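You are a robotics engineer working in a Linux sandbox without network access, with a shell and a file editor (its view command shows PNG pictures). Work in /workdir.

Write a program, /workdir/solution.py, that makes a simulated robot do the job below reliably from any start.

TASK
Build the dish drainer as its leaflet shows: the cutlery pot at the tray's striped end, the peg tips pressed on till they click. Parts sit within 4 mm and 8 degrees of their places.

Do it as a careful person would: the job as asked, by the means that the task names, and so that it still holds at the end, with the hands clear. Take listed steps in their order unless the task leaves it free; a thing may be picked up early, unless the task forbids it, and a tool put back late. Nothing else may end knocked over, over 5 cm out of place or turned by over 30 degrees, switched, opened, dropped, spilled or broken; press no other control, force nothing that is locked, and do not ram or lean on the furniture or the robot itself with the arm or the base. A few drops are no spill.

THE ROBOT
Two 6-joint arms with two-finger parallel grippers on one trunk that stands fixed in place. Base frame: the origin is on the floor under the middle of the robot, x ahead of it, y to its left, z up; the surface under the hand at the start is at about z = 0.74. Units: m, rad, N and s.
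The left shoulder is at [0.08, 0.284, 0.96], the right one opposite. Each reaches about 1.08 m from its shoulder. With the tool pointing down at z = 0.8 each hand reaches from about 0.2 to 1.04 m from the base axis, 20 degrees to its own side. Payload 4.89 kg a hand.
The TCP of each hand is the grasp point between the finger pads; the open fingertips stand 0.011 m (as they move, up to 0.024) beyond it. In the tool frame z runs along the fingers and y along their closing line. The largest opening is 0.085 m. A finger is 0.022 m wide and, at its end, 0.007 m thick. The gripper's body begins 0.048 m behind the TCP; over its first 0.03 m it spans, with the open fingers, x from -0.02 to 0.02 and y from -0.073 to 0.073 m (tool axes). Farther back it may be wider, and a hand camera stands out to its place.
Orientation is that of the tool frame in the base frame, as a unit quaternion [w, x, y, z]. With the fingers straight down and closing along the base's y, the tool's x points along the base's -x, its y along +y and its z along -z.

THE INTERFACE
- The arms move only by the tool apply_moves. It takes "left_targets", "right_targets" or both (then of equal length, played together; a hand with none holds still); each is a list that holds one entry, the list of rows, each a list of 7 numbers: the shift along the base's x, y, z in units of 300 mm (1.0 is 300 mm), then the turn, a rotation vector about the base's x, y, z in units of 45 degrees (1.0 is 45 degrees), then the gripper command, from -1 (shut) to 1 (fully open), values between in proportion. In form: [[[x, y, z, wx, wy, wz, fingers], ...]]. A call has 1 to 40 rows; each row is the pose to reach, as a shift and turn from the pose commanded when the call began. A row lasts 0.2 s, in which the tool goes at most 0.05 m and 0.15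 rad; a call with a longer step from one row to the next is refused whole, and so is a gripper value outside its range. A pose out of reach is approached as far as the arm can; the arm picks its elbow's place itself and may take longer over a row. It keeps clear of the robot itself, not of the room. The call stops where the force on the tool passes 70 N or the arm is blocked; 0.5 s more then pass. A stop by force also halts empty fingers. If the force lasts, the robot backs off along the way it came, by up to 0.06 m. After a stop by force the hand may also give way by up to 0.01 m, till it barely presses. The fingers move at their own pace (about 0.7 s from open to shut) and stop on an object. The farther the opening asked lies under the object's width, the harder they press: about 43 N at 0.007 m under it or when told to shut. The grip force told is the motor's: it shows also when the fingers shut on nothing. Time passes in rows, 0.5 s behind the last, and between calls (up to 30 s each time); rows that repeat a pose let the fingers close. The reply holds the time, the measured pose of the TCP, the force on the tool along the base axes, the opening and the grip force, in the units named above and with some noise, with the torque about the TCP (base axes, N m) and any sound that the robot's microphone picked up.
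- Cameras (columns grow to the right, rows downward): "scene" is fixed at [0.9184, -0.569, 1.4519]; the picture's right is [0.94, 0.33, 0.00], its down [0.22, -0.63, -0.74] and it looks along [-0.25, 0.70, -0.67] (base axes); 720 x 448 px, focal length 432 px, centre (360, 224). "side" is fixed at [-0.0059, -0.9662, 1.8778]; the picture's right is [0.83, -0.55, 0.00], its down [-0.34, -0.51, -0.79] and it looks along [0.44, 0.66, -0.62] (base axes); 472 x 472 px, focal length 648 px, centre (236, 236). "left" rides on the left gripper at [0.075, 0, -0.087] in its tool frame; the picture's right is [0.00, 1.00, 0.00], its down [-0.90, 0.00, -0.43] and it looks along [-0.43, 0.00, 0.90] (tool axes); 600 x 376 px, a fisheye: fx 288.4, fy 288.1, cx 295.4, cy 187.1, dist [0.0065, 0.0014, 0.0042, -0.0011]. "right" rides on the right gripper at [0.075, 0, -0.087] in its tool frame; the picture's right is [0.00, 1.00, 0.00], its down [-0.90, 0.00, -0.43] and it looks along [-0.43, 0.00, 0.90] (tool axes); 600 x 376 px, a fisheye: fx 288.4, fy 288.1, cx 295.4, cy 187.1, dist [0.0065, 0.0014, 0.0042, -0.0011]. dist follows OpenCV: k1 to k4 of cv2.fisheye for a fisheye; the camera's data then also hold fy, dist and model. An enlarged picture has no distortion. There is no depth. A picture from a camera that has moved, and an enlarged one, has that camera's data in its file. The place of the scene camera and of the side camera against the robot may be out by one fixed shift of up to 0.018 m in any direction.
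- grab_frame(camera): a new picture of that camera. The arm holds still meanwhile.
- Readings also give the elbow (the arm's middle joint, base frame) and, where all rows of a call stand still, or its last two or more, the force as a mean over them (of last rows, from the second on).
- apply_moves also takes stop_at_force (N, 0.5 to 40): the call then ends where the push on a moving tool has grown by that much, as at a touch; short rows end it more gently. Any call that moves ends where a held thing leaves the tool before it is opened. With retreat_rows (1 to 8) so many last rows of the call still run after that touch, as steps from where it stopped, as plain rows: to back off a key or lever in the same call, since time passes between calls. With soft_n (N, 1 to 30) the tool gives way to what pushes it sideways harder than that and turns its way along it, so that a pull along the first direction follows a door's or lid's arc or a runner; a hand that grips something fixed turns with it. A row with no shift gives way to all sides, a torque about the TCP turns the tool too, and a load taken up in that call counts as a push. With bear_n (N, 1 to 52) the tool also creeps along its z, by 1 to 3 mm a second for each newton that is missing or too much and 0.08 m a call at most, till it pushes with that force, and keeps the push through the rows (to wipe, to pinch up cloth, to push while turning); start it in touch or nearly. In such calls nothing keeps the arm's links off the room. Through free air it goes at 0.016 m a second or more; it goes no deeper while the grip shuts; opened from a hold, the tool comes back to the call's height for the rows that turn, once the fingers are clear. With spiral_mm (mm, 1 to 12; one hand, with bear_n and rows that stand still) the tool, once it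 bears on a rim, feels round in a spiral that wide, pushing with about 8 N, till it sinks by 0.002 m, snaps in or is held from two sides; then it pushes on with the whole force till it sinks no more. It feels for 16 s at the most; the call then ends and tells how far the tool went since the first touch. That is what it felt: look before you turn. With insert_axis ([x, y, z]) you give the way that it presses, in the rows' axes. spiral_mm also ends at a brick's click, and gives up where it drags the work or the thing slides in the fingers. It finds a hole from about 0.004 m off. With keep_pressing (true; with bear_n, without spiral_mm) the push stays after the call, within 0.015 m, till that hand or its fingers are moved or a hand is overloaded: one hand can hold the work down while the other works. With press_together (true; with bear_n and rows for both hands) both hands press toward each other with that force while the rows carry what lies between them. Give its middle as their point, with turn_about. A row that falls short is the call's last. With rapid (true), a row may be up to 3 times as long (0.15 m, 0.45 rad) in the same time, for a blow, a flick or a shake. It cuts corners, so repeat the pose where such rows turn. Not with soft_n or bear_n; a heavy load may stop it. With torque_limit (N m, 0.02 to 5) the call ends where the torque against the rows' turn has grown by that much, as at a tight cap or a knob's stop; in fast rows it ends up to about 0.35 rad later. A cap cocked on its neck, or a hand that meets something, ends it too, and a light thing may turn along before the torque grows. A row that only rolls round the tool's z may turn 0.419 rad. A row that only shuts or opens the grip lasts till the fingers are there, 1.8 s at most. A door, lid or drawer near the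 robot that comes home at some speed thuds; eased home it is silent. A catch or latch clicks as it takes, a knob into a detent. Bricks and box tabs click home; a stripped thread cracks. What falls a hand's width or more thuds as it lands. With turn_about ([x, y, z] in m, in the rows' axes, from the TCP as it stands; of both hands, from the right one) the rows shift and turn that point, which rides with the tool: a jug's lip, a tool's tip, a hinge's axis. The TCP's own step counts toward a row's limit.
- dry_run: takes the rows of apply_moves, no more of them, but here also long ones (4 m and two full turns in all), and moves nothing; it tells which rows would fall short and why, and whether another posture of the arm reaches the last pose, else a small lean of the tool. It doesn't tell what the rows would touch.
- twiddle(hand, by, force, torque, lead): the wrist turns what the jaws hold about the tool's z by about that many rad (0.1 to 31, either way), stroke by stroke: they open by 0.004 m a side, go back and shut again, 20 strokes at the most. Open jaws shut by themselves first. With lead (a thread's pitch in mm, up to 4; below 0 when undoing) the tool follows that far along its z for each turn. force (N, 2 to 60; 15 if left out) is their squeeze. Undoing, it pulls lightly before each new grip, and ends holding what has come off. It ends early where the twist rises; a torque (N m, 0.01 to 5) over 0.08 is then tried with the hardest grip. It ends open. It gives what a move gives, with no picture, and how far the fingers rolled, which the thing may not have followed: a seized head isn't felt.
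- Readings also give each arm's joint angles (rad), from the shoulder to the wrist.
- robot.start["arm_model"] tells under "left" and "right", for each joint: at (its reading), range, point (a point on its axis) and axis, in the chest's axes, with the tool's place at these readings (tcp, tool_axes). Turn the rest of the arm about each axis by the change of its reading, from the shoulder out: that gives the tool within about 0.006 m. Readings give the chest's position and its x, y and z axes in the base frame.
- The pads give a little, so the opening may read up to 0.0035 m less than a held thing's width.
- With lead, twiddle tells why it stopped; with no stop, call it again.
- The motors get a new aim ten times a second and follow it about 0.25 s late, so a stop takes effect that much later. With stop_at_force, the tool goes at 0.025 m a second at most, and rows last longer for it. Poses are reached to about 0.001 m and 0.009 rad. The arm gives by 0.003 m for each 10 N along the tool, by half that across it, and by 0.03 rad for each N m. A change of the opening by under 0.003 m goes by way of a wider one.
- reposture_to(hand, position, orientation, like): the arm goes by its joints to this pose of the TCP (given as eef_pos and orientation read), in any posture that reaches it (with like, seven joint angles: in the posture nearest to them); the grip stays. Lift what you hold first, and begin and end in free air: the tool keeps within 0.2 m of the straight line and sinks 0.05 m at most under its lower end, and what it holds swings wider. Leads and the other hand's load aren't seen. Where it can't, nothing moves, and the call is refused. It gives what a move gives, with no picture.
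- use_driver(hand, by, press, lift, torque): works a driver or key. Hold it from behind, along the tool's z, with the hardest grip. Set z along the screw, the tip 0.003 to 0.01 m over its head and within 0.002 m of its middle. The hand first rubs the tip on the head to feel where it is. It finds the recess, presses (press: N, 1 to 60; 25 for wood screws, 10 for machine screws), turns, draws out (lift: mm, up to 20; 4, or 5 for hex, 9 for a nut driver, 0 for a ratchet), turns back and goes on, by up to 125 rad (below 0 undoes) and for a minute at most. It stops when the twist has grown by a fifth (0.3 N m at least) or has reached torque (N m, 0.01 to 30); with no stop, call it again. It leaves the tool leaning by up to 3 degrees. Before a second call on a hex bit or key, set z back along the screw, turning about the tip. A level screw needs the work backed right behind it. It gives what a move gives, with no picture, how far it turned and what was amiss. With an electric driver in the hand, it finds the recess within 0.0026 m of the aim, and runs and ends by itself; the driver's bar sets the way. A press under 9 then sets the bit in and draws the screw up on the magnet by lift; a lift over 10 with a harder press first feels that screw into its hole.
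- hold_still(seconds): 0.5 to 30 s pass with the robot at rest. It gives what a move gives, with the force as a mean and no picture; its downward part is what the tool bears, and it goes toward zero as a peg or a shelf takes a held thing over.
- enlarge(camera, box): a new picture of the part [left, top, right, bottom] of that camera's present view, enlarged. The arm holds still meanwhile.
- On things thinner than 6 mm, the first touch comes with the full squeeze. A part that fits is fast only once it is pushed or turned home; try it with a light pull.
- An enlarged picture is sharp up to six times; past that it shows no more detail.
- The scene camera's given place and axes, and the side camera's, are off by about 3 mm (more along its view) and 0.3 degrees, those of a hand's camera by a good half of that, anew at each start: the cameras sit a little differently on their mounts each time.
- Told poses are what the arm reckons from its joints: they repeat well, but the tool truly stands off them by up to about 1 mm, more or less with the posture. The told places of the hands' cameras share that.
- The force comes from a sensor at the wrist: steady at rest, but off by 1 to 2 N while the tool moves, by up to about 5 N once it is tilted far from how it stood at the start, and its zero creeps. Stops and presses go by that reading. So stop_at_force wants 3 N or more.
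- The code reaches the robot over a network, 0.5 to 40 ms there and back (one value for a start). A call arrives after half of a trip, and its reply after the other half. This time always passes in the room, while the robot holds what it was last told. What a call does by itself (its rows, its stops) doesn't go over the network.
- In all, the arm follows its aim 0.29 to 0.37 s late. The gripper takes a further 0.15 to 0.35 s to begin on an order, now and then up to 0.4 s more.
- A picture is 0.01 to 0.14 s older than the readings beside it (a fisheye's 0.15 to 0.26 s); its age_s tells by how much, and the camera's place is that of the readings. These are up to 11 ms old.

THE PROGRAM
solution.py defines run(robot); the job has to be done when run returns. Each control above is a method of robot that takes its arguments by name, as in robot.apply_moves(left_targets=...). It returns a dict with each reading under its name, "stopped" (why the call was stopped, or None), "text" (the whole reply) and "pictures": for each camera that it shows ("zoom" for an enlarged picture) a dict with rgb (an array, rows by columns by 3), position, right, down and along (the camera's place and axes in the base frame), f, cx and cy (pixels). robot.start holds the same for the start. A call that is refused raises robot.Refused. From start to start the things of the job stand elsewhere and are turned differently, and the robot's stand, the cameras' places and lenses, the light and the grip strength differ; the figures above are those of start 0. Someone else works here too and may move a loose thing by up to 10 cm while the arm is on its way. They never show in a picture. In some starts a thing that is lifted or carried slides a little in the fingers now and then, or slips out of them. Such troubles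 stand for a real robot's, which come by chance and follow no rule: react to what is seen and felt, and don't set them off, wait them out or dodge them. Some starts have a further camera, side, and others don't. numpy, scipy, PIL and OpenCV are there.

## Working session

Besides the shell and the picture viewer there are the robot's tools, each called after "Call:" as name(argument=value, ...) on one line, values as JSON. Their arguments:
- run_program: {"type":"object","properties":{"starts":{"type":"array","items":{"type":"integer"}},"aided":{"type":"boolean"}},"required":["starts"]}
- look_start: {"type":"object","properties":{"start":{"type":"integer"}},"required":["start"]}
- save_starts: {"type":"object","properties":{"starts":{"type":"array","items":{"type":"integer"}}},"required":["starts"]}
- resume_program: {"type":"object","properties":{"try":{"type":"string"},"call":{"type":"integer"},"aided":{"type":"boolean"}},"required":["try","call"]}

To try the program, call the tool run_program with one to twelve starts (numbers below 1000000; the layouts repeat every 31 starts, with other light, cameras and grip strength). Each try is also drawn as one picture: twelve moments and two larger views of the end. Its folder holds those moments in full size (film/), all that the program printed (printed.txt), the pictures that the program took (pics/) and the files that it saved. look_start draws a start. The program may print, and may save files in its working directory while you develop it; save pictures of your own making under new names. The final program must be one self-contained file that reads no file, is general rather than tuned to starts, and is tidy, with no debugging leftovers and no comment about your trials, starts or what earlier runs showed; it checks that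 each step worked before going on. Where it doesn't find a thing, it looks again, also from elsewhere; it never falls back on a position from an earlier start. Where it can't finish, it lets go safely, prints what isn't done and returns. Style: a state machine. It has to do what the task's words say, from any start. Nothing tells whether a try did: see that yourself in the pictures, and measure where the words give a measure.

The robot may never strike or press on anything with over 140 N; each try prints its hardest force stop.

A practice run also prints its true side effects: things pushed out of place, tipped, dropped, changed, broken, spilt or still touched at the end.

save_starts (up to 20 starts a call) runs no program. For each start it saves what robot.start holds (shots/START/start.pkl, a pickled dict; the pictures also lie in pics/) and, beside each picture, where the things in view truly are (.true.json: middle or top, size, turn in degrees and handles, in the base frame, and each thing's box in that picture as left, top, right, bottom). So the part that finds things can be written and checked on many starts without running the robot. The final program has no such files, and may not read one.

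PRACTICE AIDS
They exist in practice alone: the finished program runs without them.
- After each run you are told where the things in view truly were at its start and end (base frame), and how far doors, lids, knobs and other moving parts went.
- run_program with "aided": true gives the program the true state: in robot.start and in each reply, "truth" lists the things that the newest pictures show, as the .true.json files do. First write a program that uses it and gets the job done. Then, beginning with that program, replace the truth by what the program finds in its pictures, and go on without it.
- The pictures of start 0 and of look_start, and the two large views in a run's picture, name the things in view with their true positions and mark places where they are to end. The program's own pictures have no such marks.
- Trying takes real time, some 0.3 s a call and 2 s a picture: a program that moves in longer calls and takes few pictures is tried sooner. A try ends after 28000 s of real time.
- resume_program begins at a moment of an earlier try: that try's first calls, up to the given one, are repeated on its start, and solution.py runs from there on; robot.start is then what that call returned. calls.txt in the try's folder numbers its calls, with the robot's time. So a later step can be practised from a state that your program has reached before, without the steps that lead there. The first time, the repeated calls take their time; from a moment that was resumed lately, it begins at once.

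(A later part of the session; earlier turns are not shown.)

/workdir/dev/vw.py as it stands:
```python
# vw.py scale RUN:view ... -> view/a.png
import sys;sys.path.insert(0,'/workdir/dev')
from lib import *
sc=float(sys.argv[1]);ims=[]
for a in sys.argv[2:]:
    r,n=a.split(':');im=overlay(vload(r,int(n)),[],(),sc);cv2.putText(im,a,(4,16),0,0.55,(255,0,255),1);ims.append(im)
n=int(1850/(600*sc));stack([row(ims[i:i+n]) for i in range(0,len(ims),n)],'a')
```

Call:
run_program(starts=[0,3,6,8,11,12,13,14,16,19,23,27], aided=true)

```text
start 0: the program ran to its end; ended at 844 s after 462 calls; force stops 0; side effects: none; picture: runs/013_start0/film.png
truly, at the start (base frame, m): enamel drainer tray middle [0.792, 0.153, 0.747], turned 160.0 degrees; notched bearer middle [0.704, 0.518, 0.754], turned -90.0 degrees; drilled rail middle [0.764, 0.352, 0.753], turned 10.0 degrees; notched bearer middle [0.778, 0.622, 0.754], turned -106.0 degrees; drilled rail middle [0.782, 0.437, 0.753], turned 1.0 degrees; short peg middle [0.702, -0.058, 0.784], turned -90.0 degrees; short peg middle [0.702, -0.106, 0.784], turned -90.0 degrees; short peg middle [0.752, -0.058, 0.784], turned -90.0 degrees; short peg middle [0.752, -0.106, 0.784], turned -90.0 degrees; short peg middle [0.802, -0.058, 0.784], turned -90.0 degrees; short peg middle [0.802, -0.106, 0.784], turned -90.0 degrees; long peg middle [0.852, -0.058, 0.806], turned -90.0 degrees; long peg middle [0.852, -0.106, 0.806], turned -90.0 degrees; cutlery pot middle [0.831, -0.222, 0.782], turned -88.0 degrees; pot divider middle [0.907, -0.082, 0.793], turned -90.0 degrees; peg tip middle [0.657, -0.155, 0.749], turned -156.0 degrees
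truly, at the end (base frame, m): enamel drainer tray middle [0.573, 0.132, 0.747], turned 161.0 degrees; notched bearer middle [0.673, 0.098, 0.758], turned -19.0 degrees; drilled rail middle [0.59, 0.179, 0.769], turned 161.0 degrees; notched bearer middle [0.474, 0.166, 0.758], turned 161.0 degrees; drilled rail middle [0.557, 0.085, 0.769], turned 161.0 degrees; short peg middle [0.618, 0.169, 0.806], turned -75.0 degrees; short peg middle [0.586, 0.076, 0.806], turned -75.0 degrees; short peg middle [0.661, 0.155, 0.806], turned -75.0 degrees; short peg middle [0.628, 0.061, 0.806], turned -76.0 degrees; short peg middle [0.703, 0.14, 0.806], turned -75.0 degrees; short peg middle [0.67, 0.047, 0.806], turned -75.0 degrees; long peg middle [0.547, 0.194, 0.828], turned -60.0 degrees; long peg middle [0.514, 0.1, 0.828], turned -60.0 degrees; cutlery pot middle [0.502, 0.156, 0.824], turned 161.0 degrees; pot divider middle [0.486, 0.162, 0.837], turned -19.0 degrees; peg tip middle [0.547, 0.194, 0.889], turned -160.0 degrees
FORCED tip 6
FORCED divider 15
seated 16 calls 462 1045s {'grab': 86, 'appl': 601, 'enla': 92}

start 3: the program ran to its end; ended at 1364 s after 653 calls; force stops 0; side effects: none; picture: runs/013_start3/film.png
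truly, at the start (base frame, m): enamel drainer tray middle [0.876, 0.085, 0.747], turned 18.0 degrees; notched bearer middle [0.83, 0.391, 0.754], turned -94.0 degrees; drilled rail middle [0.848, 0.259, 0.753], turned 1.0 degrees; notched bearer middle [0.762, 0.467, 0.754], turned 74.0 degrees; drilled rail middle [0.856, 0.331, 0.753], turned -2.0 degrees; short peg middle [0.752, -0.158, 0.784], turned -90.0 degrees; short peg middle [0.752, -0.206, 0.784], turned -90.0 degrees; short peg middle [0.802, -0.158, 0.784], turned -90.0 degrees; short peg middle [0.802, -0.206, 0.784], turned -90.0 degrees; short peg middle [0.852, -0.158, 0.784], turned -90.0 degrees; short peg middle [0.852, -0.206, 0.784], turned -90.0 degrees; long peg middle [0.902, -0.158, 0.806], turned -90.0 degrees; long peg middle [0.902, -0.206, 0.806], turned -90.0 degrees; cutlery pot middle [0.879, -0.324, 0.782], turned -83.0 degrees; pot divider middle [0.957, -0.182, 0.793], turned -90.0 degrees; peg tip middle [0.655, -0.173, 0.749], turned 26.0 degrees
truly, at the end (base frame, m): enamel drainer tray middle [0.619, -0.014, 0.747], turned 18.0 degrees; notched bearer middle [0.72, 0.018, 0.758], turned -162.0 degrees; drilled rail middle [0.635, -0.062, 0.769], turned 18.0 degrees; notched bearer middle [0.52, -0.047, 0.758], turned 18.0 degrees; drilled rail middle [0.604, 0.033, 0.769], turned 18.0 degrees; short peg middle [0.607, -0.071, 0.806], turned -91.0 degrees; short peg middle [0.575, 0.024, 0.806], turned -60.0 degrees; short peg middle [0.564, -0.085, 0.806], turned -87.0 degrees; short peg middle [0.532, 0.01, 0.806], turned -60.0 degrees; short peg middle [0.521, -0.1, 0.806], turned -90.0 degrees; short peg middle [0.49, -0.004, 0.806], turned -60.0 degrees; long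 peg middle [0.678, -0.048, 0.828], turned -85.0 degrees; long peg middle [0.646, 0.047, 0.828], turned -60.0 degrees; cutlery pot middle [0.691, 0.01, 0.824], turned 19.0 degrees; pot divider middle [0.58, -0.014, 0.746], turned -85.0 degrees; peg tip middle [0.678, -0.048, 0.889], turned -133.0 degrees
draw_tray: the fingers did not get the tray.
FORCED bearer 17
carry: the tray is not where it should be.
confirm: the tray does not show.
FORCED tip 9
FORCED divider 16
choose: no hand can get at the divider.
seated 15 calls 653 1940s {'grab': 121, 'appl': 986, 'enla': 137}

start 6: the program ran to its end; ended at 1630 s after 765 calls; force stops 0; side effects: none; picture: runs/013_start6/film.png
truly, at the start (base frame, m): enamel drainer tray middle [0.641, 0.037, 0.747], turned -17.0 degrees; notched bearer middle [0.652, 0.506, 0.754], turned -63.0 degrees; drilled rail middle [0.623, 0.245, 0.753], turned -3.0 degrees; notched bearer middle [0.74, 0.378, 0.754], turned 89.0 degrees; drilled rail middle [0.646, 0.328, 0.753], turned 4.0 degrees; short peg middle [0.552, -0.158, 0.784], turned -90.0 degrees; short peg middle [0.552, -0.206, 0.784], turned -90.0 degrees; short peg middle [0.602, -0.158, 0.784], turned -90.0 degrees; short peg middle [0.602, -0.206, 0.784], turned -90.0 degrees; short peg middle [0.652, -0.158, 0.784], turned -90.0 degrees; short peg middle [0.652, -0.206, 0.784], turned -90.0 degrees; long peg middle [0.702, -0.158, 0.806], turned -90.0 degrees; long peg middle [0.702, -0.206, 0.806], turned -90.0 degrees; cutlery pot middle [0.733, -0.322, 0.782], turned 123.0 degrees; pot divider middle [0.757, -0.182, 0.793], turned -90.0 degrees; peg tip middle [0.564, -0.296, 0.749], turned 13.0 degrees
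truly, at the end (base frame, m): enamel drainer tray middle [0.641, 0.037, 0.747], turned -17.0 degrees; notched bearer middle [0.741, 0.005, 0.758], turned 163.0 degrees; drilled rail middle [0.627, -0.011, 0.769], turned -17.0 degrees; notched bearer middle [0.541, 0.068, 0.758], turned -17.0 degrees; drilled rail middle [0.656, 0.084, 0.769], turned -17.0 degrees; short peg middle [0.599, -0.002, 0.806], turned -75.0 degrees; short peg middle [0.627, 0.094, 0.806], turned -75.0 degrees; short peg middle [0.556, 0.011, 0.806], turned -75.0 degrees; short peg middle [0.584, 0.106, 0.806], turned -74.0 degrees; short peg middle [0.513, 0.024, 0.806], turned -75.0 degrees; short peg middle [0.541, 0.121, 0.806], turned -58.0 degrees; long peg middle [0.67, -0.025, 0.828], turned -75.0 degrees; long peg middle [0.699, 0.071, 0.828], turned -60.0 degrees; cutlery pot middle [0.714, 0.015, 0.824], turned -17.0 degrees; pot divider middle [0.757, -0.246, 0.768], turned 90.0 degrees; peg tip middle [0.67, -0.025, 0.889], turned 29.0 degrees
grasp: the fingers did not get the bearer.
approach: the bearer is not where it should be.
FORCED divider 5
choose: no hand can get at the divider.
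confirm: the divider does not show.
confirm: row 1 steps farther than a row can; nothing moved.
Not done, still to be fitted: divider.
seated 15 calls 764 2128s {'grab': 116, 'appl': 1088, 'enla': 185}

start 8: the program ran to its end; ended at 991 s after 556 calls; force stops 0; side effects: none; picture: runs/013_start8/film.png
truly, at the start (base frame, m): enamel drainer tray middle [0.726, 0.088, 0.747], turned 21.0 degrees; notched bearer middle [0.554, 0.453, 0.754], turned 147.0 degrees; drilled rail middle [0.711, 0.318, 0.753], turned 180.0 degrees; notched bearer middle [0.896, 0.533, 0.754], turned -88.0 degrees; drilled rail middle [0.801, 0.374, 0.753], turned 1.0 degrees; short peg middle [0.652, -0.108, 0.784], turned -90.0 degrees; short peg middle [0.652, -0.156, 0.784], turned -90.0 degrees; short peg middle [0.702, -0.108, 0.784], turned -90.0 degrees; short peg middle [0.702, -0.156, 0.784], turned -90.0 degrees; short peg middle [0.752, -0.108, 0.784], turned -90.0 degrees; short peg middle [0.752, -0.156, 0.784], turned -90.0 degrees; long peg middle [0.802, -0.108, 0.806], turned -90.0 degrees; long peg middle [0.802, -0.156, 0.806], turned -90.0 degrees; cutlery pot middle [0.984, -0.214, 0.782], turned 51.0 degrees; pot divider middle [0.857, -0.132, 0.793], turned -90.0 degrees; peg tip middle [0.592, -0.09, 0.749], turned -140.0 degrees
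truly, at the end (base frame, m): enamel drainer tray middle [0.577, 0.098, 0.747], turned 21.0 degrees; notched bearer middle [0.479, 0.061, 0.758], turned 21.0 degrees; drilled rail middle [0.595, 0.052, 0.769], turned 21.0 degrees; notched bearer middle [0.675, 0.137, 0.758], turned -159.0 degrees; drilled rail middle [0.559, 0.145, 0.769], turned 21.0 degrees; short peg middle [0.567, 0.041, 0.806], turned -75.0 degrees; short peg middle [0.531, 0.134, 0.806], turned -60.0 degrees; short peg middle [0.525, 0.025, 0.806], turned -75.0 degrees; short peg middle [0.489, 0.118, 0.806], turned -60.0 degrees; short peg middle [0.483, 0.009, 0.806], turned -76.0 degrees; short peg middle [0.447, 0.102, 0.806], turned -60.0 degrees; long peg middle [0.637, 0.069, 0.828], turned -76.0 degrees; long peg middle [0.601, 0.162, 0.828], turned -80.0 degrees; cutlery pot middle [0.648, 0.126, 0.824], turned 21.0 degrees; pot divider middle [0.663, 0.132, 0.837], turned 21.0 degrees; peg tip middle [0.637, 0.069, 0.889], turned -126.0 degrees
draw_tray: the tray is not where it should be.
FORCED bearer 25
carry: the tip does not show in the hand.
unload: the tip is not where it should be.
insert: the tip stopped +8 mm from its seat.
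insert: the tip stopped +7 mm from its seat.
insert: the tip stopped -19 mm from its seat.
seated 16 calls 556 1420s {'grab': 111, 'appl': 766, 'enla': 123}

start 11: the program ran to its end; ended at 2285 s after 1037 calls; force stops 0; side effects: dd divider on the floor; picture: runs/013_start11/film.png
truly, at the start (base frame, m): enamel drainer tray middle [0.732, 0.156, 0.747], turned -137.0 degrees; notched bearer middle [0.676, 0.533, 0.754], turned 76.0 degrees; drilled rail middle [0.741, 0.371, 0.753], turned 6.0 degrees; notched bearer middle [0.771, 0.647, 0.754], turned -100.0 degrees; drilled rail middle [0.689, 0.451, 0.753], turned -171.0 degrees; short peg middle [0.652, -0.058, 0.784], turned -90.0 degrees; short peg middle [0.652, -0.106, 0.784], turned -90.0 degrees; short peg middle [0.702, -0.058, 0.784], turned -90.0 degrees; short peg middle [0.702, -0.106, 0.784], turned -90.0 degrees; short peg middle [0.752, -0.058, 0.784], turned -90.0 degrees; short peg middle [0.752, -0.106, 0.784], turned -90.0 degrees; long peg middle [0.802, -0.058, 0.806], turned -90.0 degrees; long peg middle [0.802, -0.106, 0.806], turned -90.0 degrees; cutlery pot middle [0.875, -0.205, 0.782], turned -79.0 degrees; pot divider middle [0.857, -0.082, 0.793], turned -90.0 degrees; peg tip middle [0.593, -0.146, 0.749], turned 139.0 degrees
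truly, at the end (base frame, m): enamel drainer tray middle [0.531, 0.114, 0.747], turned -138.0 degrees; notched bearer middle [0.608, 0.184, 0.758], turned 42.0 degrees; drilled rail middle [0.497, 0.15, 0.769], turned -137.0 degrees; notched bearer middle [0.454, 0.042, 0.758], turned -138.0 degrees; drilled rail middle [0.565, 0.076, 0.769], turned -137.0 degrees; short peg middle [0.652, -0.058, 0.784], turned -90.0 degrees; short peg middle [0.652, -0.106, 0.784], turned -90.0 degrees; short peg middle [0.702, -0.058, 0.784], turned -90.0 degrees; short peg middle [0.702, -0.106, 0.784], turned -90.0 degrees; short peg middle [0.752, -0.058, 0.784], turned -90.0 degrees; short peg middle [0.752, -0.106, 0.784], turned -90.0 degrees; long peg middle [0.464, 0.119, 0.828], turned -59.0 degrees; long peg middle [0.531, 0.046, 0.828], turned -75.0 degrees; cutlery pot middle [0.475, 0.061, 0.824], turned -138.0 degrees; pot divider middle [0.379, -0.663, 0.002], turned -154.0 degrees; peg tip middle [0.464, 0.119, 0.889], turned -159.0 degrees
FORCED tip 9
FORCED divider 17
confirm: the divider does not show.
Not done, still to be fitted: divider, short peg, 
seated 9 calls 1037 2645s {'grab': 130, 'appl': 1338, 'enla': 297}

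start 12: the program ran to its end; ended at 730 s after 421 calls; force stops 0; side effects: none; picture: runs/013_start12/film.png
truly, at the start (base frame, m): enamel drainer tray middle [0.79, 0.079, 0.747], turned -158.0 degrees; notched bearer middle [0.678, 0.39, 0.754], turned -85.0 degrees; drilled rail middle [0.848, 0.276, 0.753], turned 6.0 degrees; notched bearer middle [0.82, 0.46, 0.754], turned -90.0 degrees; drilled rail middle [0.833, 0.342, 0.753], turned 180.0 degrees; short peg middle [0.702, -0.158, 0.784], turned -90.0 degrees; short peg middle [0.702, -0.206, 0.784], turned -90.0 degrees; short peg middle [0.752, -0.158, 0.784], turned -90.0 degrees; short peg middle [0.752, -0.206, 0.784], turned -90.0 degrees; short peg middle [0.802, -0.158, 0.784], turned -90.0 degrees; short peg middle [0.802, -0.206, 0.784], turned -90.0 degrees; long peg middle [0.852, -0.158, 0.806], turned -90.0 degrees; long peg middle [0.852, -0.206, 0.806], turned -90.0 degrees; cutlery pot middle [0.802, -0.305, 0.782], turned 130.0 degrees; pot divider middle [0.907, -0.182, 0.793], turned -90.0 degrees; peg tip middle [0.535, -0.216, 0.749], turned -55.0 degrees
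truly, at the end (base frame, m): enamel drainer tray middle [0.63, -0.001, 0.747], turned -158.0 degrees; notched bearer middle [0.727, 0.038, 0.758], turned -158.0 degrees; drilled rail middle [0.611, 0.044, 0.769], turned -158.0 degrees; notched bearer middle [0.533, -0.042, 0.758], turned -158.0 degrees; drilled rail middle [0.649, -0.048, 0.769], turned -158.0 degrees; short peg middle [0.639, 0.055, 0.806], turned -75.0 degrees; short peg middle [0.676, -0.037, 0.806], turned -75.0 degrees; short peg middle [0.68, 0.072, 0.806], turned -75.0 degrees; short peg middle [0.718, -0.02, 0.806], turned -75.0 degrees; short peg middle [0.722, 0.089, 0.806], turned -75.0 degrees; short peg middle [0.76, -0.003, 0.806], turned -75.0 degrees; long peg middle [0.569, 0.026, 0.828], turned -75.0 degrees; long peg middle [0.607, -0.066, 0.828], turned -75.0 degrees; cutlery pot middle [0.56, -0.031, 0.824], turned -157.0 degrees; pot divider middle [0.545, -0.037, 0.837], turned 23.0 degrees; peg tip middle [0.569, 0.026, 0.889], turned -40.0 degrees
FORCED divider 4
seated 16 calls 421 859s {'grab': 77, 'appl': 516, 'enla': 84}

start 13: the program ran to its end; ended at 1184 s after 526 calls; force stops 0; side effects: none; picture: runs/013_start13/film.png
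truly, at the start (base frame, m): enamel drainer tray middle [0.674, 0.063, 0.747], turned 32.0 degrees; notched bearer middle [0.649, 0.44, 0.754], turned -70.0 degrees; drilled rail middle [0.766, 0.266, 0.753], turned -3.0 degrees; notched bearer middle [0.849, 0.457, 0.754], turned 175.0 degrees; drilled rail middle [0.772, 0.32, 0.753], turned 0.0 degrees; short peg middle [0.652, -0.158, 0.784], turned -90.0 degrees; short peg middle [0.652, -0.206, 0.784], turned -90.0 degrees; short peg middle [0.702, -0.158, 0.784], turned -90.0 degrees; short peg middle [0.702, -0.206, 0.784], turned -90.0 degrees; short peg middle [0.752, -0.158, 0.784], turned -90.0 degrees; short peg middle [0.752, -0.206, 0.784], turned -90.0 degrees; long peg middle [0.802, -0.158, 0.806], turned -90.0 degrees; long peg middle [0.802, -0.206, 0.806], turned -90.0 degrees; cutlery pot middle [0.811, -0.338, 0.782], turned 94.0 degrees; pot divider middle [0.857, -0.182, 0.793], turned -90.0 degrees; peg tip middle [0.566, -0.173, 0.749], turned 5.0 degrees
truly, at the end (base frame, m): enamel drainer tray middle [0.653, 0.034, 0.747], turned 32.0 degrees; notched bearer middle [0.564, -0.02, 0.758], turned -148.0 degrees; drilled rail middle [0.679, -0.007, 0.769], turned 32.0 degrees; notched bearer middle [0.742, 0.091, 0.758], turned 32.0 degrees; drilled rail middle [0.626, 0.078, 0.769], turned 32.0 degrees; short peg middle [0.653, -0.022, 0.806], turned -75.0 degrees; short peg middle [0.6, 0.063, 0.806], turned -75.0 degrees; short peg middle [0.616, -0.046, 0.806], turned -90.0 degrees; short peg middle [0.563, 0.039, 0.806], turned -61.0 degrees; short peg middle [0.577, -0.07, 0.806], turned -90.0 degrees; short peg middle [0.524, 0.015, 0.806], turned -75.0 degrees; long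 peg middle [0.717, 0.018, 0.828], turned -75.0 degrees; long peg middle [0.665, 0.102, 0.828], turned -60.0 degrees; cutlery pot middle [0.717, 0.076, 0.824], turned 32.0 degrees; pot divider middle [0.731, 0.085, 0.837], turned -147.0 degrees; peg tip middle [0.736, -0.001, 0.753], turned -6.0 degrees
FORCED tip 16
choose: no hand can get at the tip.
FORCED divider 8
Not done, still to be fitted: tip.
seated 15 calls 526 1758s {'grab': 97, 'appl': 836, 'enla': 125}

start 14: the program ran to its end; ended at 939 s after 476 calls; force stops 0; side effects: none; picture: runs/013_start14/film.png
truly, at the start (base frame, m): enamel drainer tray middle [0.78, 0.035, 0.747], turned -171.0 degrees; notched bearer middle [0.852, 0.392, 0.754], turned -91.0 degrees; drilled rail middle [0.764, 0.228, 0.753], turned 6.0 degrees; notched bearer middle [0.871, 0.461, 0.754], turned 85.0 degrees; drilled rail middle [0.867, 0.323, 0.753], turned 171.0 degrees; short peg middle [0.752, -0.158, 0.784], turned -90.0 degrees; short peg middle [0.752, -0.206, 0.784], turned -90.0 degrees; short peg middle [0.802, -0.158, 0.784], turned -90.0 degrees; short peg middle [0.802, -0.206, 0.784], turned -90.0 degrees; short peg middle [0.852, -0.158, 0.784], turned -90.0 degrees; short peg middle [0.852, -0.206, 0.784], turned -90.0 degrees; long peg middle [0.902, -0.158, 0.806], turned -90.0 degrees; long peg middle [0.902, -0.206, 0.806], turned -90.0 degrees; cutlery pot middle [0.869, -0.322, 0.782], turned -73.0 degrees; pot divider middle [0.957, -0.182, 0.793], turned -90.0 degrees; peg tip middle [0.706, -0.238, 0.749], turned -173.0 degrees
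truly, at the end (base frame, m): enamel drainer tray middle [0.64, -0.015, 0.747], turned -171.0 degrees; notched bearer middle [0.744, 0.002, 0.758], turned -171.0 degrees; drilled rail middle [0.632, 0.034, 0.769], turned -171.0 degrees; notched bearer middle [0.536, -0.032, 0.758], turned 9.0 degrees; drilled rail middle [0.648, -0.064, 0.769], turned -171.0 degrees; short peg middle [0.662, 0.039, 0.806], turned -72.0 degrees; short peg middle [0.677, -0.06, 0.806], turned -75.0 degrees; short peg middle [0.707, 0.046, 0.806], turned -75.0 degrees; short peg middle [0.721, -0.052, 0.806], turned -75.0 degrees; short peg middle [0.751, 0.054, 0.806], turned -73.0 degrees; short peg middle [0.766, -0.045, 0.806], turned -75.0 degrees; long peg middle [0.588, 0.027, 0.828], turned -71.0 degrees; long peg middle [0.603, -0.072, 0.828], turned -75.0 degrees; cutlery pot middle [0.565, -0.027, 0.824], turned -171.0 degrees; pot divider middle [0.748, -0.121, 0.754], turned 95.0 degrees; peg tip middle [0.588, 0.027, 0.889], turned -142.0 degrees
FORCED divider 16
choose: no hand can get at the divider.
Not done, still to be fitted: divider.
seated 15 calls 476 1350s {'grab': 84, 'appl': 630, 'enla': 107}

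start 16: the program ran to its end; ended at 815 s after 455 calls; force stops 0; side effects: none; picture: runs/013_start16/film.png
truly, at the start (base frame, m): enamel drainer tray middle [0.68, 0.13, 0.747], turned -161.0 degrees; notched bearer middle [0.782, 0.509, 0.754], turned -82.0 degrees; drilled rail middle [0.687, 0.361, 0.753], turned -1.0 degrees; notched bearer middle [0.587, 0.536, 0.754], turned 136.0 degrees; drilled rail middle [0.674, 0.305, 0.753], turned -2.0 degrees; short peg middle [0.652, -0.058, 0.784], turned -90.0 degrees; short peg middle [0.652, -0.106, 0.784], turned -90.0 degrees; short peg middle [0.702, -0.058, 0.784], turned -90.0 degrees; short peg middle [0.702, -0.106, 0.784], turned -90.0 degrees; short peg middle [0.752, -0.058, 0.784], turned -90.0 degrees; short peg middle [0.752, -0.106, 0.784], turned -90.0 degrees; long peg middle [0.802, -0.058, 0.806], turned -90.0 degrees; long peg middle [0.802, -0.106, 0.806], turned -90.0 degrees; cutlery pot middle [0.731, -0.226, 0.782], turned 113.0 degrees; pot divider middle [0.857, -0.082, 0.793], turned -90.0 degrees; peg tip middle [0.509, -0.052, 0.749], turned -158.0 degrees
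truly, at the end (base frame, m): enamel drainer tray middle [0.54, 0.1, 0.747], turned -161.0 degrees; notched bearer middle [0.442, 0.064, 0.758], turned -161.0 degrees; drilled rail middle [0.557, 0.052, 0.769], turned -160.0 degrees; notched bearer middle [0.64, 0.134, 0.758], turned 19.0 degrees; drilled rail middle [0.525, 0.146, 0.769], turned -161.0 degrees; short peg middle [0.553, 0.157, 0.806], turned -60.0 degrees; short peg middle [0.586, 0.062, 0.806], turned -75.0 degrees; short peg middle [0.595, 0.171, 0.806], turned -60.0 degrees; short peg middle [0.628, 0.077, 0.806], turned -75.0 degrees; short peg middle [0.638, 0.186, 0.806], turned -73.0 degrees; short peg middle [0.67, 0.092, 0.806], turned -75.0 degrees; long peg middle [0.482, 0.131, 0.828], turned -60.0 degrees; long peg middle [0.515, 0.037, 0.828], turned -75.0 degrees; cutlery pot middle [0.471, 0.074, 0.824], turned -161.0 degrees; pot divider middle [0.454, 0.069, 0.837], turned 19.0 degrees; peg tip middle [0.482, 0.131, 0.889], turned -173.0 degrees
insert: the pot stopped +8 mm from its seat.
FORCED tip 5
FORCED divider 15
seated 16 calls 455 1026s {'grab': 84, 'appl': 585, 'enla': 90}

start 19: the program ran to its end; ended at 1036 s after 568 calls; force stops 0; side effects: none; picture: runs/013_start19/film.png
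truly, at the start (base frame, m): enamel drainer tray middle [0.81, 0.145, 0.747], turned -85.0 degrees; notched bearer middle [0.756, 0.449, 0.754], turned -93.0 degrees; drilled rail middle [0.958, 0.102, 0.753], turned 85.0 degrees; notched bearer middle [0.822, 0.531, 0.754], turned -80.0 degrees; drilled rail middle [0.799, 0.344, 0.753], turned -3.0 degrees; short peg middle [0.702, -0.108, 0.784], turned -90.0 degrees; short peg middle [0.702, -0.156, 0.784], turned -90.0 degrees; short peg middle [0.752, -0.108, 0.784], turned -90.0 degrees; short peg middle [0.752, -0.156, 0.784], turned -90.0 degrees; short peg middle [0.802, -0.108, 0.784], turned -90.0 degrees; short peg middle [0.802, -0.156, 0.784], turned -90.0 degrees; long peg middle [0.852, -0.108, 0.806], turned -90.0 degrees; long peg middle [0.852, -0.156, 0.806], turned -90.0 degrees; cutlery pot middle [0.799, -0.276, 0.782], turned -174.0 degrees; pot divider middle [0.907, -0.132, 0.793], turned -90.0 degrees; peg tip middle [0.608, -0.167, 0.749], turned 31.0 degrees
truly, at the end (base frame, m): enamel drainer tray middle [0.593, 0.075, 0.747], turned -85.0 degrees; notched bearer middle [0.584, 0.179, 0.758], turned -85.0 degrees; drilled rail middle [0.643, 0.079, 0.769], turned -85.0 degrees; notched bearer middle [0.603, -0.03, 0.758], turned 95.0 degrees; drilled rail middle [0.543, 0.07, 0.769], turned -85.0 degrees; short peg middle [0.54, 0.1, 0.806], turned -60.0 degrees; short peg middle [0.641, 0.109, 0.806], turned -60.0 degrees; short peg middle [0.536, 0.145, 0.806], turned -60.0 degrees; short peg middle [0.637, 0.154, 0.806], turned -73.0 degrees; short peg middle [0.532, 0.189, 0.806], turned -60.0 degrees; short peg middle [0.633, 0.199, 0.806], turned -60.0 degrees; long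 peg middle [0.548, 0.025, 0.828], turned -72.0 degrees; long peg middle [0.647, 0.035, 0.828], turned -72.0 degrees; cutlery pot middle [0.6, -0.001, 0.824], turned -84.0 degrees; pot divider middle [0.601, -0.019, 0.837], turned 95.0 degrees; peg tip middle [0.548, 0.025, 0.889], turned -73.0 degrees
FORCED bearer 7
grasp: the fingers did not get the tip.
approach: the tip is not where it should be.
carry: the tip does not show in the hand.
unload: the tip is not where it should be.
insert: the tip stopped +9 mm from its seat.
insert: the tip stopped +8 mm from its seat.
seated 16 calls 568 1496s {'grab': 111, 'appl': 798, 'enla': 121}

start 23: the program ran to its end; ended at 2820 s after 1310 calls; force stops 0; side effects: none; picture: runs/013_start23/film.png
truly, at the start (base frame, m): enamel drainer tray middle [0.69, 0.077, 0.747], turned -93.0 degrees; notched bearer middle [0.593, 0.517, 0.754], turned -95.0 degrees; drilled rail middle [0.626, 0.276, 0.753], turned -178.0 degrees; notched bearer middle [0.672, 0.426, 0.754], turned -75.0 degrees; drilled rail middle [0.75, 0.342, 0.753], turned -178.0 degrees; short peg middle [0.552, -0.158, 0.784], turned -90.0 degrees; short peg middle [0.552, -0.206, 0.784], turned -90.0 degrees; short peg middle [0.602, -0.158, 0.784], turned -90.0 degrees; short peg middle [0.602, -0.206, 0.784], turned -90.0 degrees; short peg middle [0.652, -0.158, 0.784], turned -90.0 degrees; short peg middle [0.652, -0.206, 0.784], turned -90.0 degrees; long peg middle [0.702, -0.158, 0.806], turned -90.0 degrees; long peg middle [0.702, -0.206, 0.806], turned -90.0 degrees; cutlery pot middle [0.867, -0.294, 0.782], turned -99.0 degrees; pot divider middle [0.757, -0.182, 0.793], turned -90.0 degrees; peg tip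 middle [0.656, -0.301, 0.749], turned -85.0 degrees
truly, at the end (base frame, m): enamel drainer tray middle [0.612, 0.047, 0.747], turned -93.0 degrees; notched bearer middle [0.607, -0.057, 0.758], turned 87.0 degrees; drilled rail middle [0.562, 0.05, 0.769], turned -93.0 degrees; notched bearer middle [0.617, 0.152, 0.758], turned -93.0 degrees; drilled rail middle [0.662, 0.045, 0.769], turned -93.0 degrees; short peg middle [0.564, 0.08, 0.806], turned -75.0 degrees; short peg middle [0.663, 0.076, 0.806], turned -75.0 degrees; short peg middle [0.566, 0.125, 0.806], turned -75.0 degrees; short peg middle [0.665, 0.121, 0.806], turned -75.0 degrees; short peg middle [0.568, 0.169, 0.806], turned -60.0 degrees; short peg middle [0.667, 0.166, 0.806], turned -75.0 degrees; long peg middle [0.56, 0.005, 0.828], turned -74.0 degrees; long peg middle [0.659, 0.001, 0.828], turned -60.0 degrees; cutlery pot middle [0.608, -0.028, 0.824], turned -92.0 degrees; pot divider middle [0.608, -0.044, 0.837], turned -92.0 degrees; peg tip middle [0.666, -0.297, 0.749], turned -90.0 degrees
confirm: the tip does not show.
choose: no hand can get at the tip.
grasp: the fingers did not get the tip.
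Not done, still to be fitted: tip, tip.
seated 14 calls 1310 3158s {'grab': 144, 'appl': 1533, 'enla': 369}

start 27: the program ran to its end; ended at 939 s after 496 calls; force stops 0; side effects: none; picture: runs/013_start27/film.png
truly, at the start (base frame, m): enamel drainer tray middle [0.789, 0.06, 0.747], turned 153.0 degrees; notched bearer middle [0.938, 0.36, 0.754], turned -113.0 degrees; drilled rail middle [0.875, 0.255, 0.753], turned 0.0 degrees; notched bearer middle [0.728, 0.481, 0.754], turned 117.0 degrees; drilled rail middle [0.651, 0.327, 0.753], turned 6.0 degrees; short peg middle [0.752, -0.158, 0.784], turned -90.0 degrees; short peg middle [0.752, -0.206, 0.784], turned -90.0 degrees; short peg middle [0.802, -0.158, 0.784], turned -90.0 degrees; short peg middle [0.802, -0.206, 0.784], turned -90.0 degrees; short peg middle [0.852, -0.158, 0.784], turned -90.0 degrees; short peg middle [0.852, -0.206, 0.784], turned -90.0 degrees; long peg middle [0.902, -0.158, 0.806], turned -90.0 degrees; long peg middle [0.902, -0.206, 0.806], turned -90.0 degrees; cutlery pot middle [1.011, -0.325, 0.782], turned -90.0 degrees; pot divider middle [0.957, -0.182, 0.793], turned -90.0 degrees; peg tip middle [0.646, -0.2, 0.749], turned -8.0 degrees
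truly, at the end (base frame, m): enamel drainer tray middle [0.628, 0.05, 0.747], turned 153.0 degrees; notched bearer middle [0.536, 0.098, 0.758], turned -27.0 degrees; drilled rail middle [0.606, 0.006, 0.769], turned 153.0 degrees; notched bearer middle [0.722, 0.002, 0.758], turned 153.0 degrees; drilled rail middle [0.652, 0.095, 0.769], turned 153.0 degrees; short peg middle [0.679, 0.082, 0.806], turned -75.0 degrees; short peg middle [0.632, -0.008, 0.806], turned -60.0 degrees; short peg middle [0.719, 0.061, 0.806], turned -75.0 degrees; short peg middle [0.672, -0.029, 0.806], turned -74.0 degrees; short peg middle [0.759, 0.04, 0.806], turned -75.0 degrees; short peg middle [0.712, -0.049, 0.806], turned -75.0 degrees; long peg middle [0.613, 0.116, 0.828], turned -74.0 degrees; long peg middle [0.566, 0.027, 0.828], turned -60.0 degrees; cutlery pot middle [0.562, 0.086, 0.824], turned 152.0 degrees; pot divider middle [0.546, 0.094, 0.837], turned -28.0 degrees; peg tip middle [0.613, 0.116, 0.889], turned 7.0 degrees
approach: the rail is not where it should be.
FORCED divider 9
grasp: the fingers did not get the divider.
seated 16 calls 496 1202s {'grab': 91, 'appl': 635, 'enla': 98}
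```

```bash
cd /workdir; grep -v "^     c" runs/013_start23/log.txt | grep -n "tip\|PRINT" | head -40 | cut -c1-170
```

```text
16:   find#7 v12 tip 2 [ 656.6 -301.6  739.5] r[ 0. -0. -0.] 1.5s
17:   find#8 v12 tip 1 [ 490.2 -317.6  739.5] r[-0. -0. -0.] 1.4s
57:PRINT Setback in carry: the rail has slipped out of the fingers.
75:PRINT Setback in grasp: the rail has slipped out of the fingers.
117:PRINT Setback in carry: the rail has slipped out of the fingers.
191:   plan tip right cost 0.1 grip [ 0.  0. 10.] tilt 0 carry 0.1s goal [560.4   3.2 880.9] r[0. 0. 0.]
192:APPROACH tip
193:   track#62 v96 tip(1) share 0.93 n184 d[-0.3 -0.2  0.1] t[-0. -0. -0.] -> [ 489.9 -317.8  739.6] r[-0. -0. -0.]
194:GRASP tip
195:CARRY tip
196:PRINT Setback in carry: the tip has slipped out of the fingers.
197:RECOVER tip
198:RESUME tip
199:SEARCH tip
202:   gone v99 tip False 0.42 5/272
203:   gone v99 tip True 0.29 247/260
204:   gone v99 tip True 0.00 180/180
205:   find#12 v99 tip 13 [596.  -72.4 798.1] r[106.1  82.   -1.8] 2.9s
206:CONFIRM tip
207:   confirm#65 v102 tip starts 3 share 0.34 n57 [599.8 -67.5 796.8] r[  -9.4   -0.5 -114.6]
208:CONFIRM tip
209:   confirm#66 v105 tip starts 3 share 0.51 n43 [536.8 -61.1 740.1] r[-3.9  0.5 -0.2]
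210:CONFIRM tip
211:   confirm#67 v108 tip starts 3 share 0.32 n175 [621.5 -34.5 788. ] r[-0.5  0.1 -2.3]
212:CONFIRM tip
213:   confirm#68 v111 tip starts 1 share 0.39 n226 [622.9 -38.9 802.1] r[  -0.4   -0.1 -175.8]
214:CONFIRM tip
215:   confirm#69 v114 tip starts 2 share 0.56 n115 [ 640.  -102.2  749.2] r[ 68.3  83.1 -14.5]
216:CONFIRM tip
217:   confirm#70 v117 tip starts 1 share 0.22 n99 [645.3 -74.2 800.1] r[  -0.5    0.4 -111.6]
218:CONFIRM tip
219:PRINT Setback in confirm: the tip does not show.
220:RECOVER tip
221:RESUME tip
222:SEARCH tip
223:   gone v123 tip False 0.00 0/0
224:   gone v123 tip False 0.00 0/0
225:   gone v123 tip False 0.00 0/0
226:   find#13 v123 tip 30 [ 584.3 -104.8  750.6] r[86.4 59.6 -0.5] 3.6s
227:CONFIRM tip
```

```bash
cd /workdir && awk '/plan tip/{f=1} f' runs/013_start8/log.txt | grep "tip\|PRINT\|w[0-9.]* g[1-9]" | grep -v "^RESUME\|^RECOVER" | head -48 | cut -c1-150
```

```text
   plan tip right cost 0.1 grip [ 0.  0. 10.] tilt 0 carry 0.0s goal [636.6  67.9 880.9] r[0. 0. 0.]
APPROACH tip
   track#53 v81 tip(1) share 0.92 n184 d[-0.6 -0.5  0.2] t[-0.  0. -0.] -> [592.5 -89.7 739.8] r[-0. -0. -0.]
GRASP tip
     c234 t424 r n4  [592.5 -89.8 765.3] F [ 0.3  0.1 -0.1] w20.1 g21
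     c235 t426 r n7  [592.4 -89.7 795. ] F [ 0.1  0.3 -0.7] w20.1 g20
CARRY tip
     c236 t430 r n15  [656.5  87.5 996.8] F [ 0.1  0.  -0.8] w20.1 g21
   track#54 v82 tip(1) share 0.96 n62 d[-0.2 -0.2  0.8] t[ 0. -0. -0.] -> [656.3  87.4 972.2] r[-0.3  0.1  0.1]
INSERT tip
     c240 t432 r n7  [637.   68.6 937.2] F [0.5 0.1 0.1] w20.1 g21
     c241 t434 r n5 stop_a=7 [637.2  68.6 920.5] F [0.2 0.  0.1] w20.1 g21
     c242 t436 r n7 stop_a=7 [636.7  67.2 910. ] F [0.3 0.1 0.6] w20.1 g21
     c243 t437 r n3 stop_a=10 [637.4  68.6 905.1] F [ 0.3 -0.1  1.6] w20.1 g20
     c244 t439 r n4 bear_n=12 [637.5  68.4 903.5] F [ 0.1  0.1 11.1] w20.1 g21 heard: snap
CHECK tip
   track#58 v86 tip(1) share 0.99 n180 d[-0.1  0.1 -0. ] t[ 0.  0. -0.] -> [636.3  68.3 880.7] r[-0.  0.  0.]
   plan tip right cost 0.1 grip [ 0.  0. 10.] tilt 0 carry 0.0s goal [601.2 161.3 880.8] r[0. 0. 0.]
APPROACH tip
   track#59 v88 tip(1) share 0.94 n184 d[-1.  -0.2  0.1] t[-0.  0. -0.] -> [ 799.4 -247.6  739.9] r[-0. -0. -0.]
GRASP tip
     c254 t454 r n4  [ 798.9 -247.7  765.4] F [0.3 0.3 0. ] w20.1 g22
     c255 t456 r n7  [ 799.1 -247.7  795. ] F [ 0.6  0.1 -0.7] w20.1 g21
CARRY tip
     c256 t461 r n22  [600.6 181.9 960. ] F [ 0.2 -0.5 -0.3] w17.7 g13
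     c257 t463 r n4  [601.8 180.6 937.1] F [ 0.2  0.1 -0.1] w17.7 g13
   track#60 v89 tip(1) None
   locate_load#61 v90 tip starts 192 share 0.52 n164 [592.9 175.9 911.7] r[-37.3  57.9 -63.8]
PRINT Setback in carry: the tip does not show in the hand.
CARRY tip
     c260 t471 r n9  [565.9 171.8 997.1] F [-0.1  0.4 -0.5] w16.8 g13
   track#62 v91 tip(1) None
   locate_load#63 v92 tip starts 192 share 0.50 n95 [564.9 166.5 976.5] r[ 0.2 20.8 -6.4]
PRINT Setback in carry: the tip does not show in the hand.
CARRY tip
     c263 t478 r n10  [616.4 191.  937. ] F [-0.1  0.2 -0.4] w16.8 g14
   track#64 v93 tip(1) None
   locate_load#65 v94 tip starts 192 share 0.58 n123 [629.1 196.3 898.3] r[-69.7 -62.  101.3]
PRINT Setback in carry: the tip does not show in the hand.
CARRY tip
     c266 t486 r n9  [571.4 196.5 937.7] F [ 0.4  0.5 -0.6] w16.8 g14
   track#66 v95 tip(1) None
   locate_load#67 v96 tip starts 192 share 0.46 n83 [574.5 196.3 916.5] r[  3.7 -19.4 -31.5]
PRINT Setback in carry: the tip does not show in the hand.
CARRY tip
     c269 t493 r n10  [650.6 145.7 967.2] F [ 0.2  0.  -0.4] w16.3 g14
   track#68 v97 tip(1) None
   locate_load#69 v98 tip starts 192 share 0.75 n146 [642.6 142.7 939.6] r[-14.2  55.  -34.9]
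```

```bash
cd /workdir; export OMP_NUM_THREADS=1; awk '/plan tip/{f=1} f' runs/013_start23/log.txt | head -14 | cut -c1-130;  awk '/plan tip/{f=1} f' runs/013_start23/log.txt | grep "PRINT\|plan \|confirm#.*share \(0.[789]\|1\)" | head -24 | cut -c1-150; python dev/vw.py 0.75 23:97 23:98 23:99 23:125 8:89 8:93 8:97 8:82
```

```text
   plan tip right cost 0.1 grip [ 0.  0. 10.] tilt 0 carry 0.1s goal [560.4   3.2 880.9] r[0. 0. 0.]
APPROACH tip
     c272 t584 r n18  [ 490.3 -317.5  815. ] F [-0.4  0.   0.1] w33.2 g0
   track#62 v96 tip(1) share 0.93 n184 d[-0.3 -0.2  0.1] t[-0. -0. -0.] -> [ 489.9 -317.8  739.6] r[-0. -0. -0.]
GRASP tip
     c275 t586 r n4  [ 489.6 -317.9  794.6] F [-0.8 -0.1  0.2] w33.2 g0
     c276 t588 r n8 stop_a=8 [ 489.9 -317.4  764.9] F [-0.6  0.4  0.2] w33.2 g0
     c277 t590 r n4  [ 490.  -317.3  764.9] F [-0.7  0.2  0.2] w19.5 g45
     c278 t592 r n7  [ 489.7 -317.   795.3] F [-0.2  0.5 -0.9] w19.5 g45
CARRY tip
     c279 t595 r n18  [547.  -60.9 932.4] F [-0.3 -0.3  0. ] w0.0 g36 stopped in row 13 (right hand): the held thing left the tool
PRINT Setback in carry: the tip has slipped out of the fingers.
RECOVER tip
     c280 t597 r n4  [546.5 -62.  932.8] F [-0.5  0.2  0.1] w12.7 g0
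   plan tip right cost 0.1 grip [ 0.  0. 10.] tilt 0 carry 0.1s goal [560.4   3.2 880.9] r[0. 0. 0.]
PRINT Setback in carry: the tip has slipped out of the fingers.
PRINT Setback in confirm: the tip does not show.
PRINT Setback in confirm: the tip does not show.
PRINT Setback in confirm: the tip does not show.
PRINT Setback in confirm: the tip does not show.
PRINT Setback in confirm: the tip does not show.
PRINT Setback in confirm: the tip does not show.
PRINT Setback in confirm: the tip does not show.
PRINT Setback in confirm: the tip does not show.
PRINT Setback in confirm: the tip does not show.
PRINT Setback in confirm: the tip does not show.
PRINT Setback in confirm: the tip does not show.
PRINT Setback in confirm: the tip does not show.
PRINT Setback in confirm: the tip does not show.
   confirm#164 v423 tip starts 2 share 0.70 n70 [ 646.5 -302.7  749.2] r[91.5 25.5 94.2]
PRINT Setback in choose: no hand can get at the tip.
PRINT Setback in choose: no hand can get at the tip.
PRINT Setback in confirm: the tip does not show.
PRINT Setback in confirm: the tip does not show.
PRINT Setback in choose: no hand can get at the tip.
   confirm#192 v501 tip starts 3 share 0.91 n99 [ 657.4 -300.1  740.8] r[17.5 -4.9  3. ]
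   plan divider right cost 0.4 grip [ 0.  0. 88.] tilt 0 carry 0.6s goal [608.3 -45.7 788.5] r[-91.9   0.    0. ]
   plan short peg right cost 0.0 grip [ 0.  0. 68.] tilt 0 carry 0.0s goal [563.5  78.7 766.8] r[0. 0. 0.]
```

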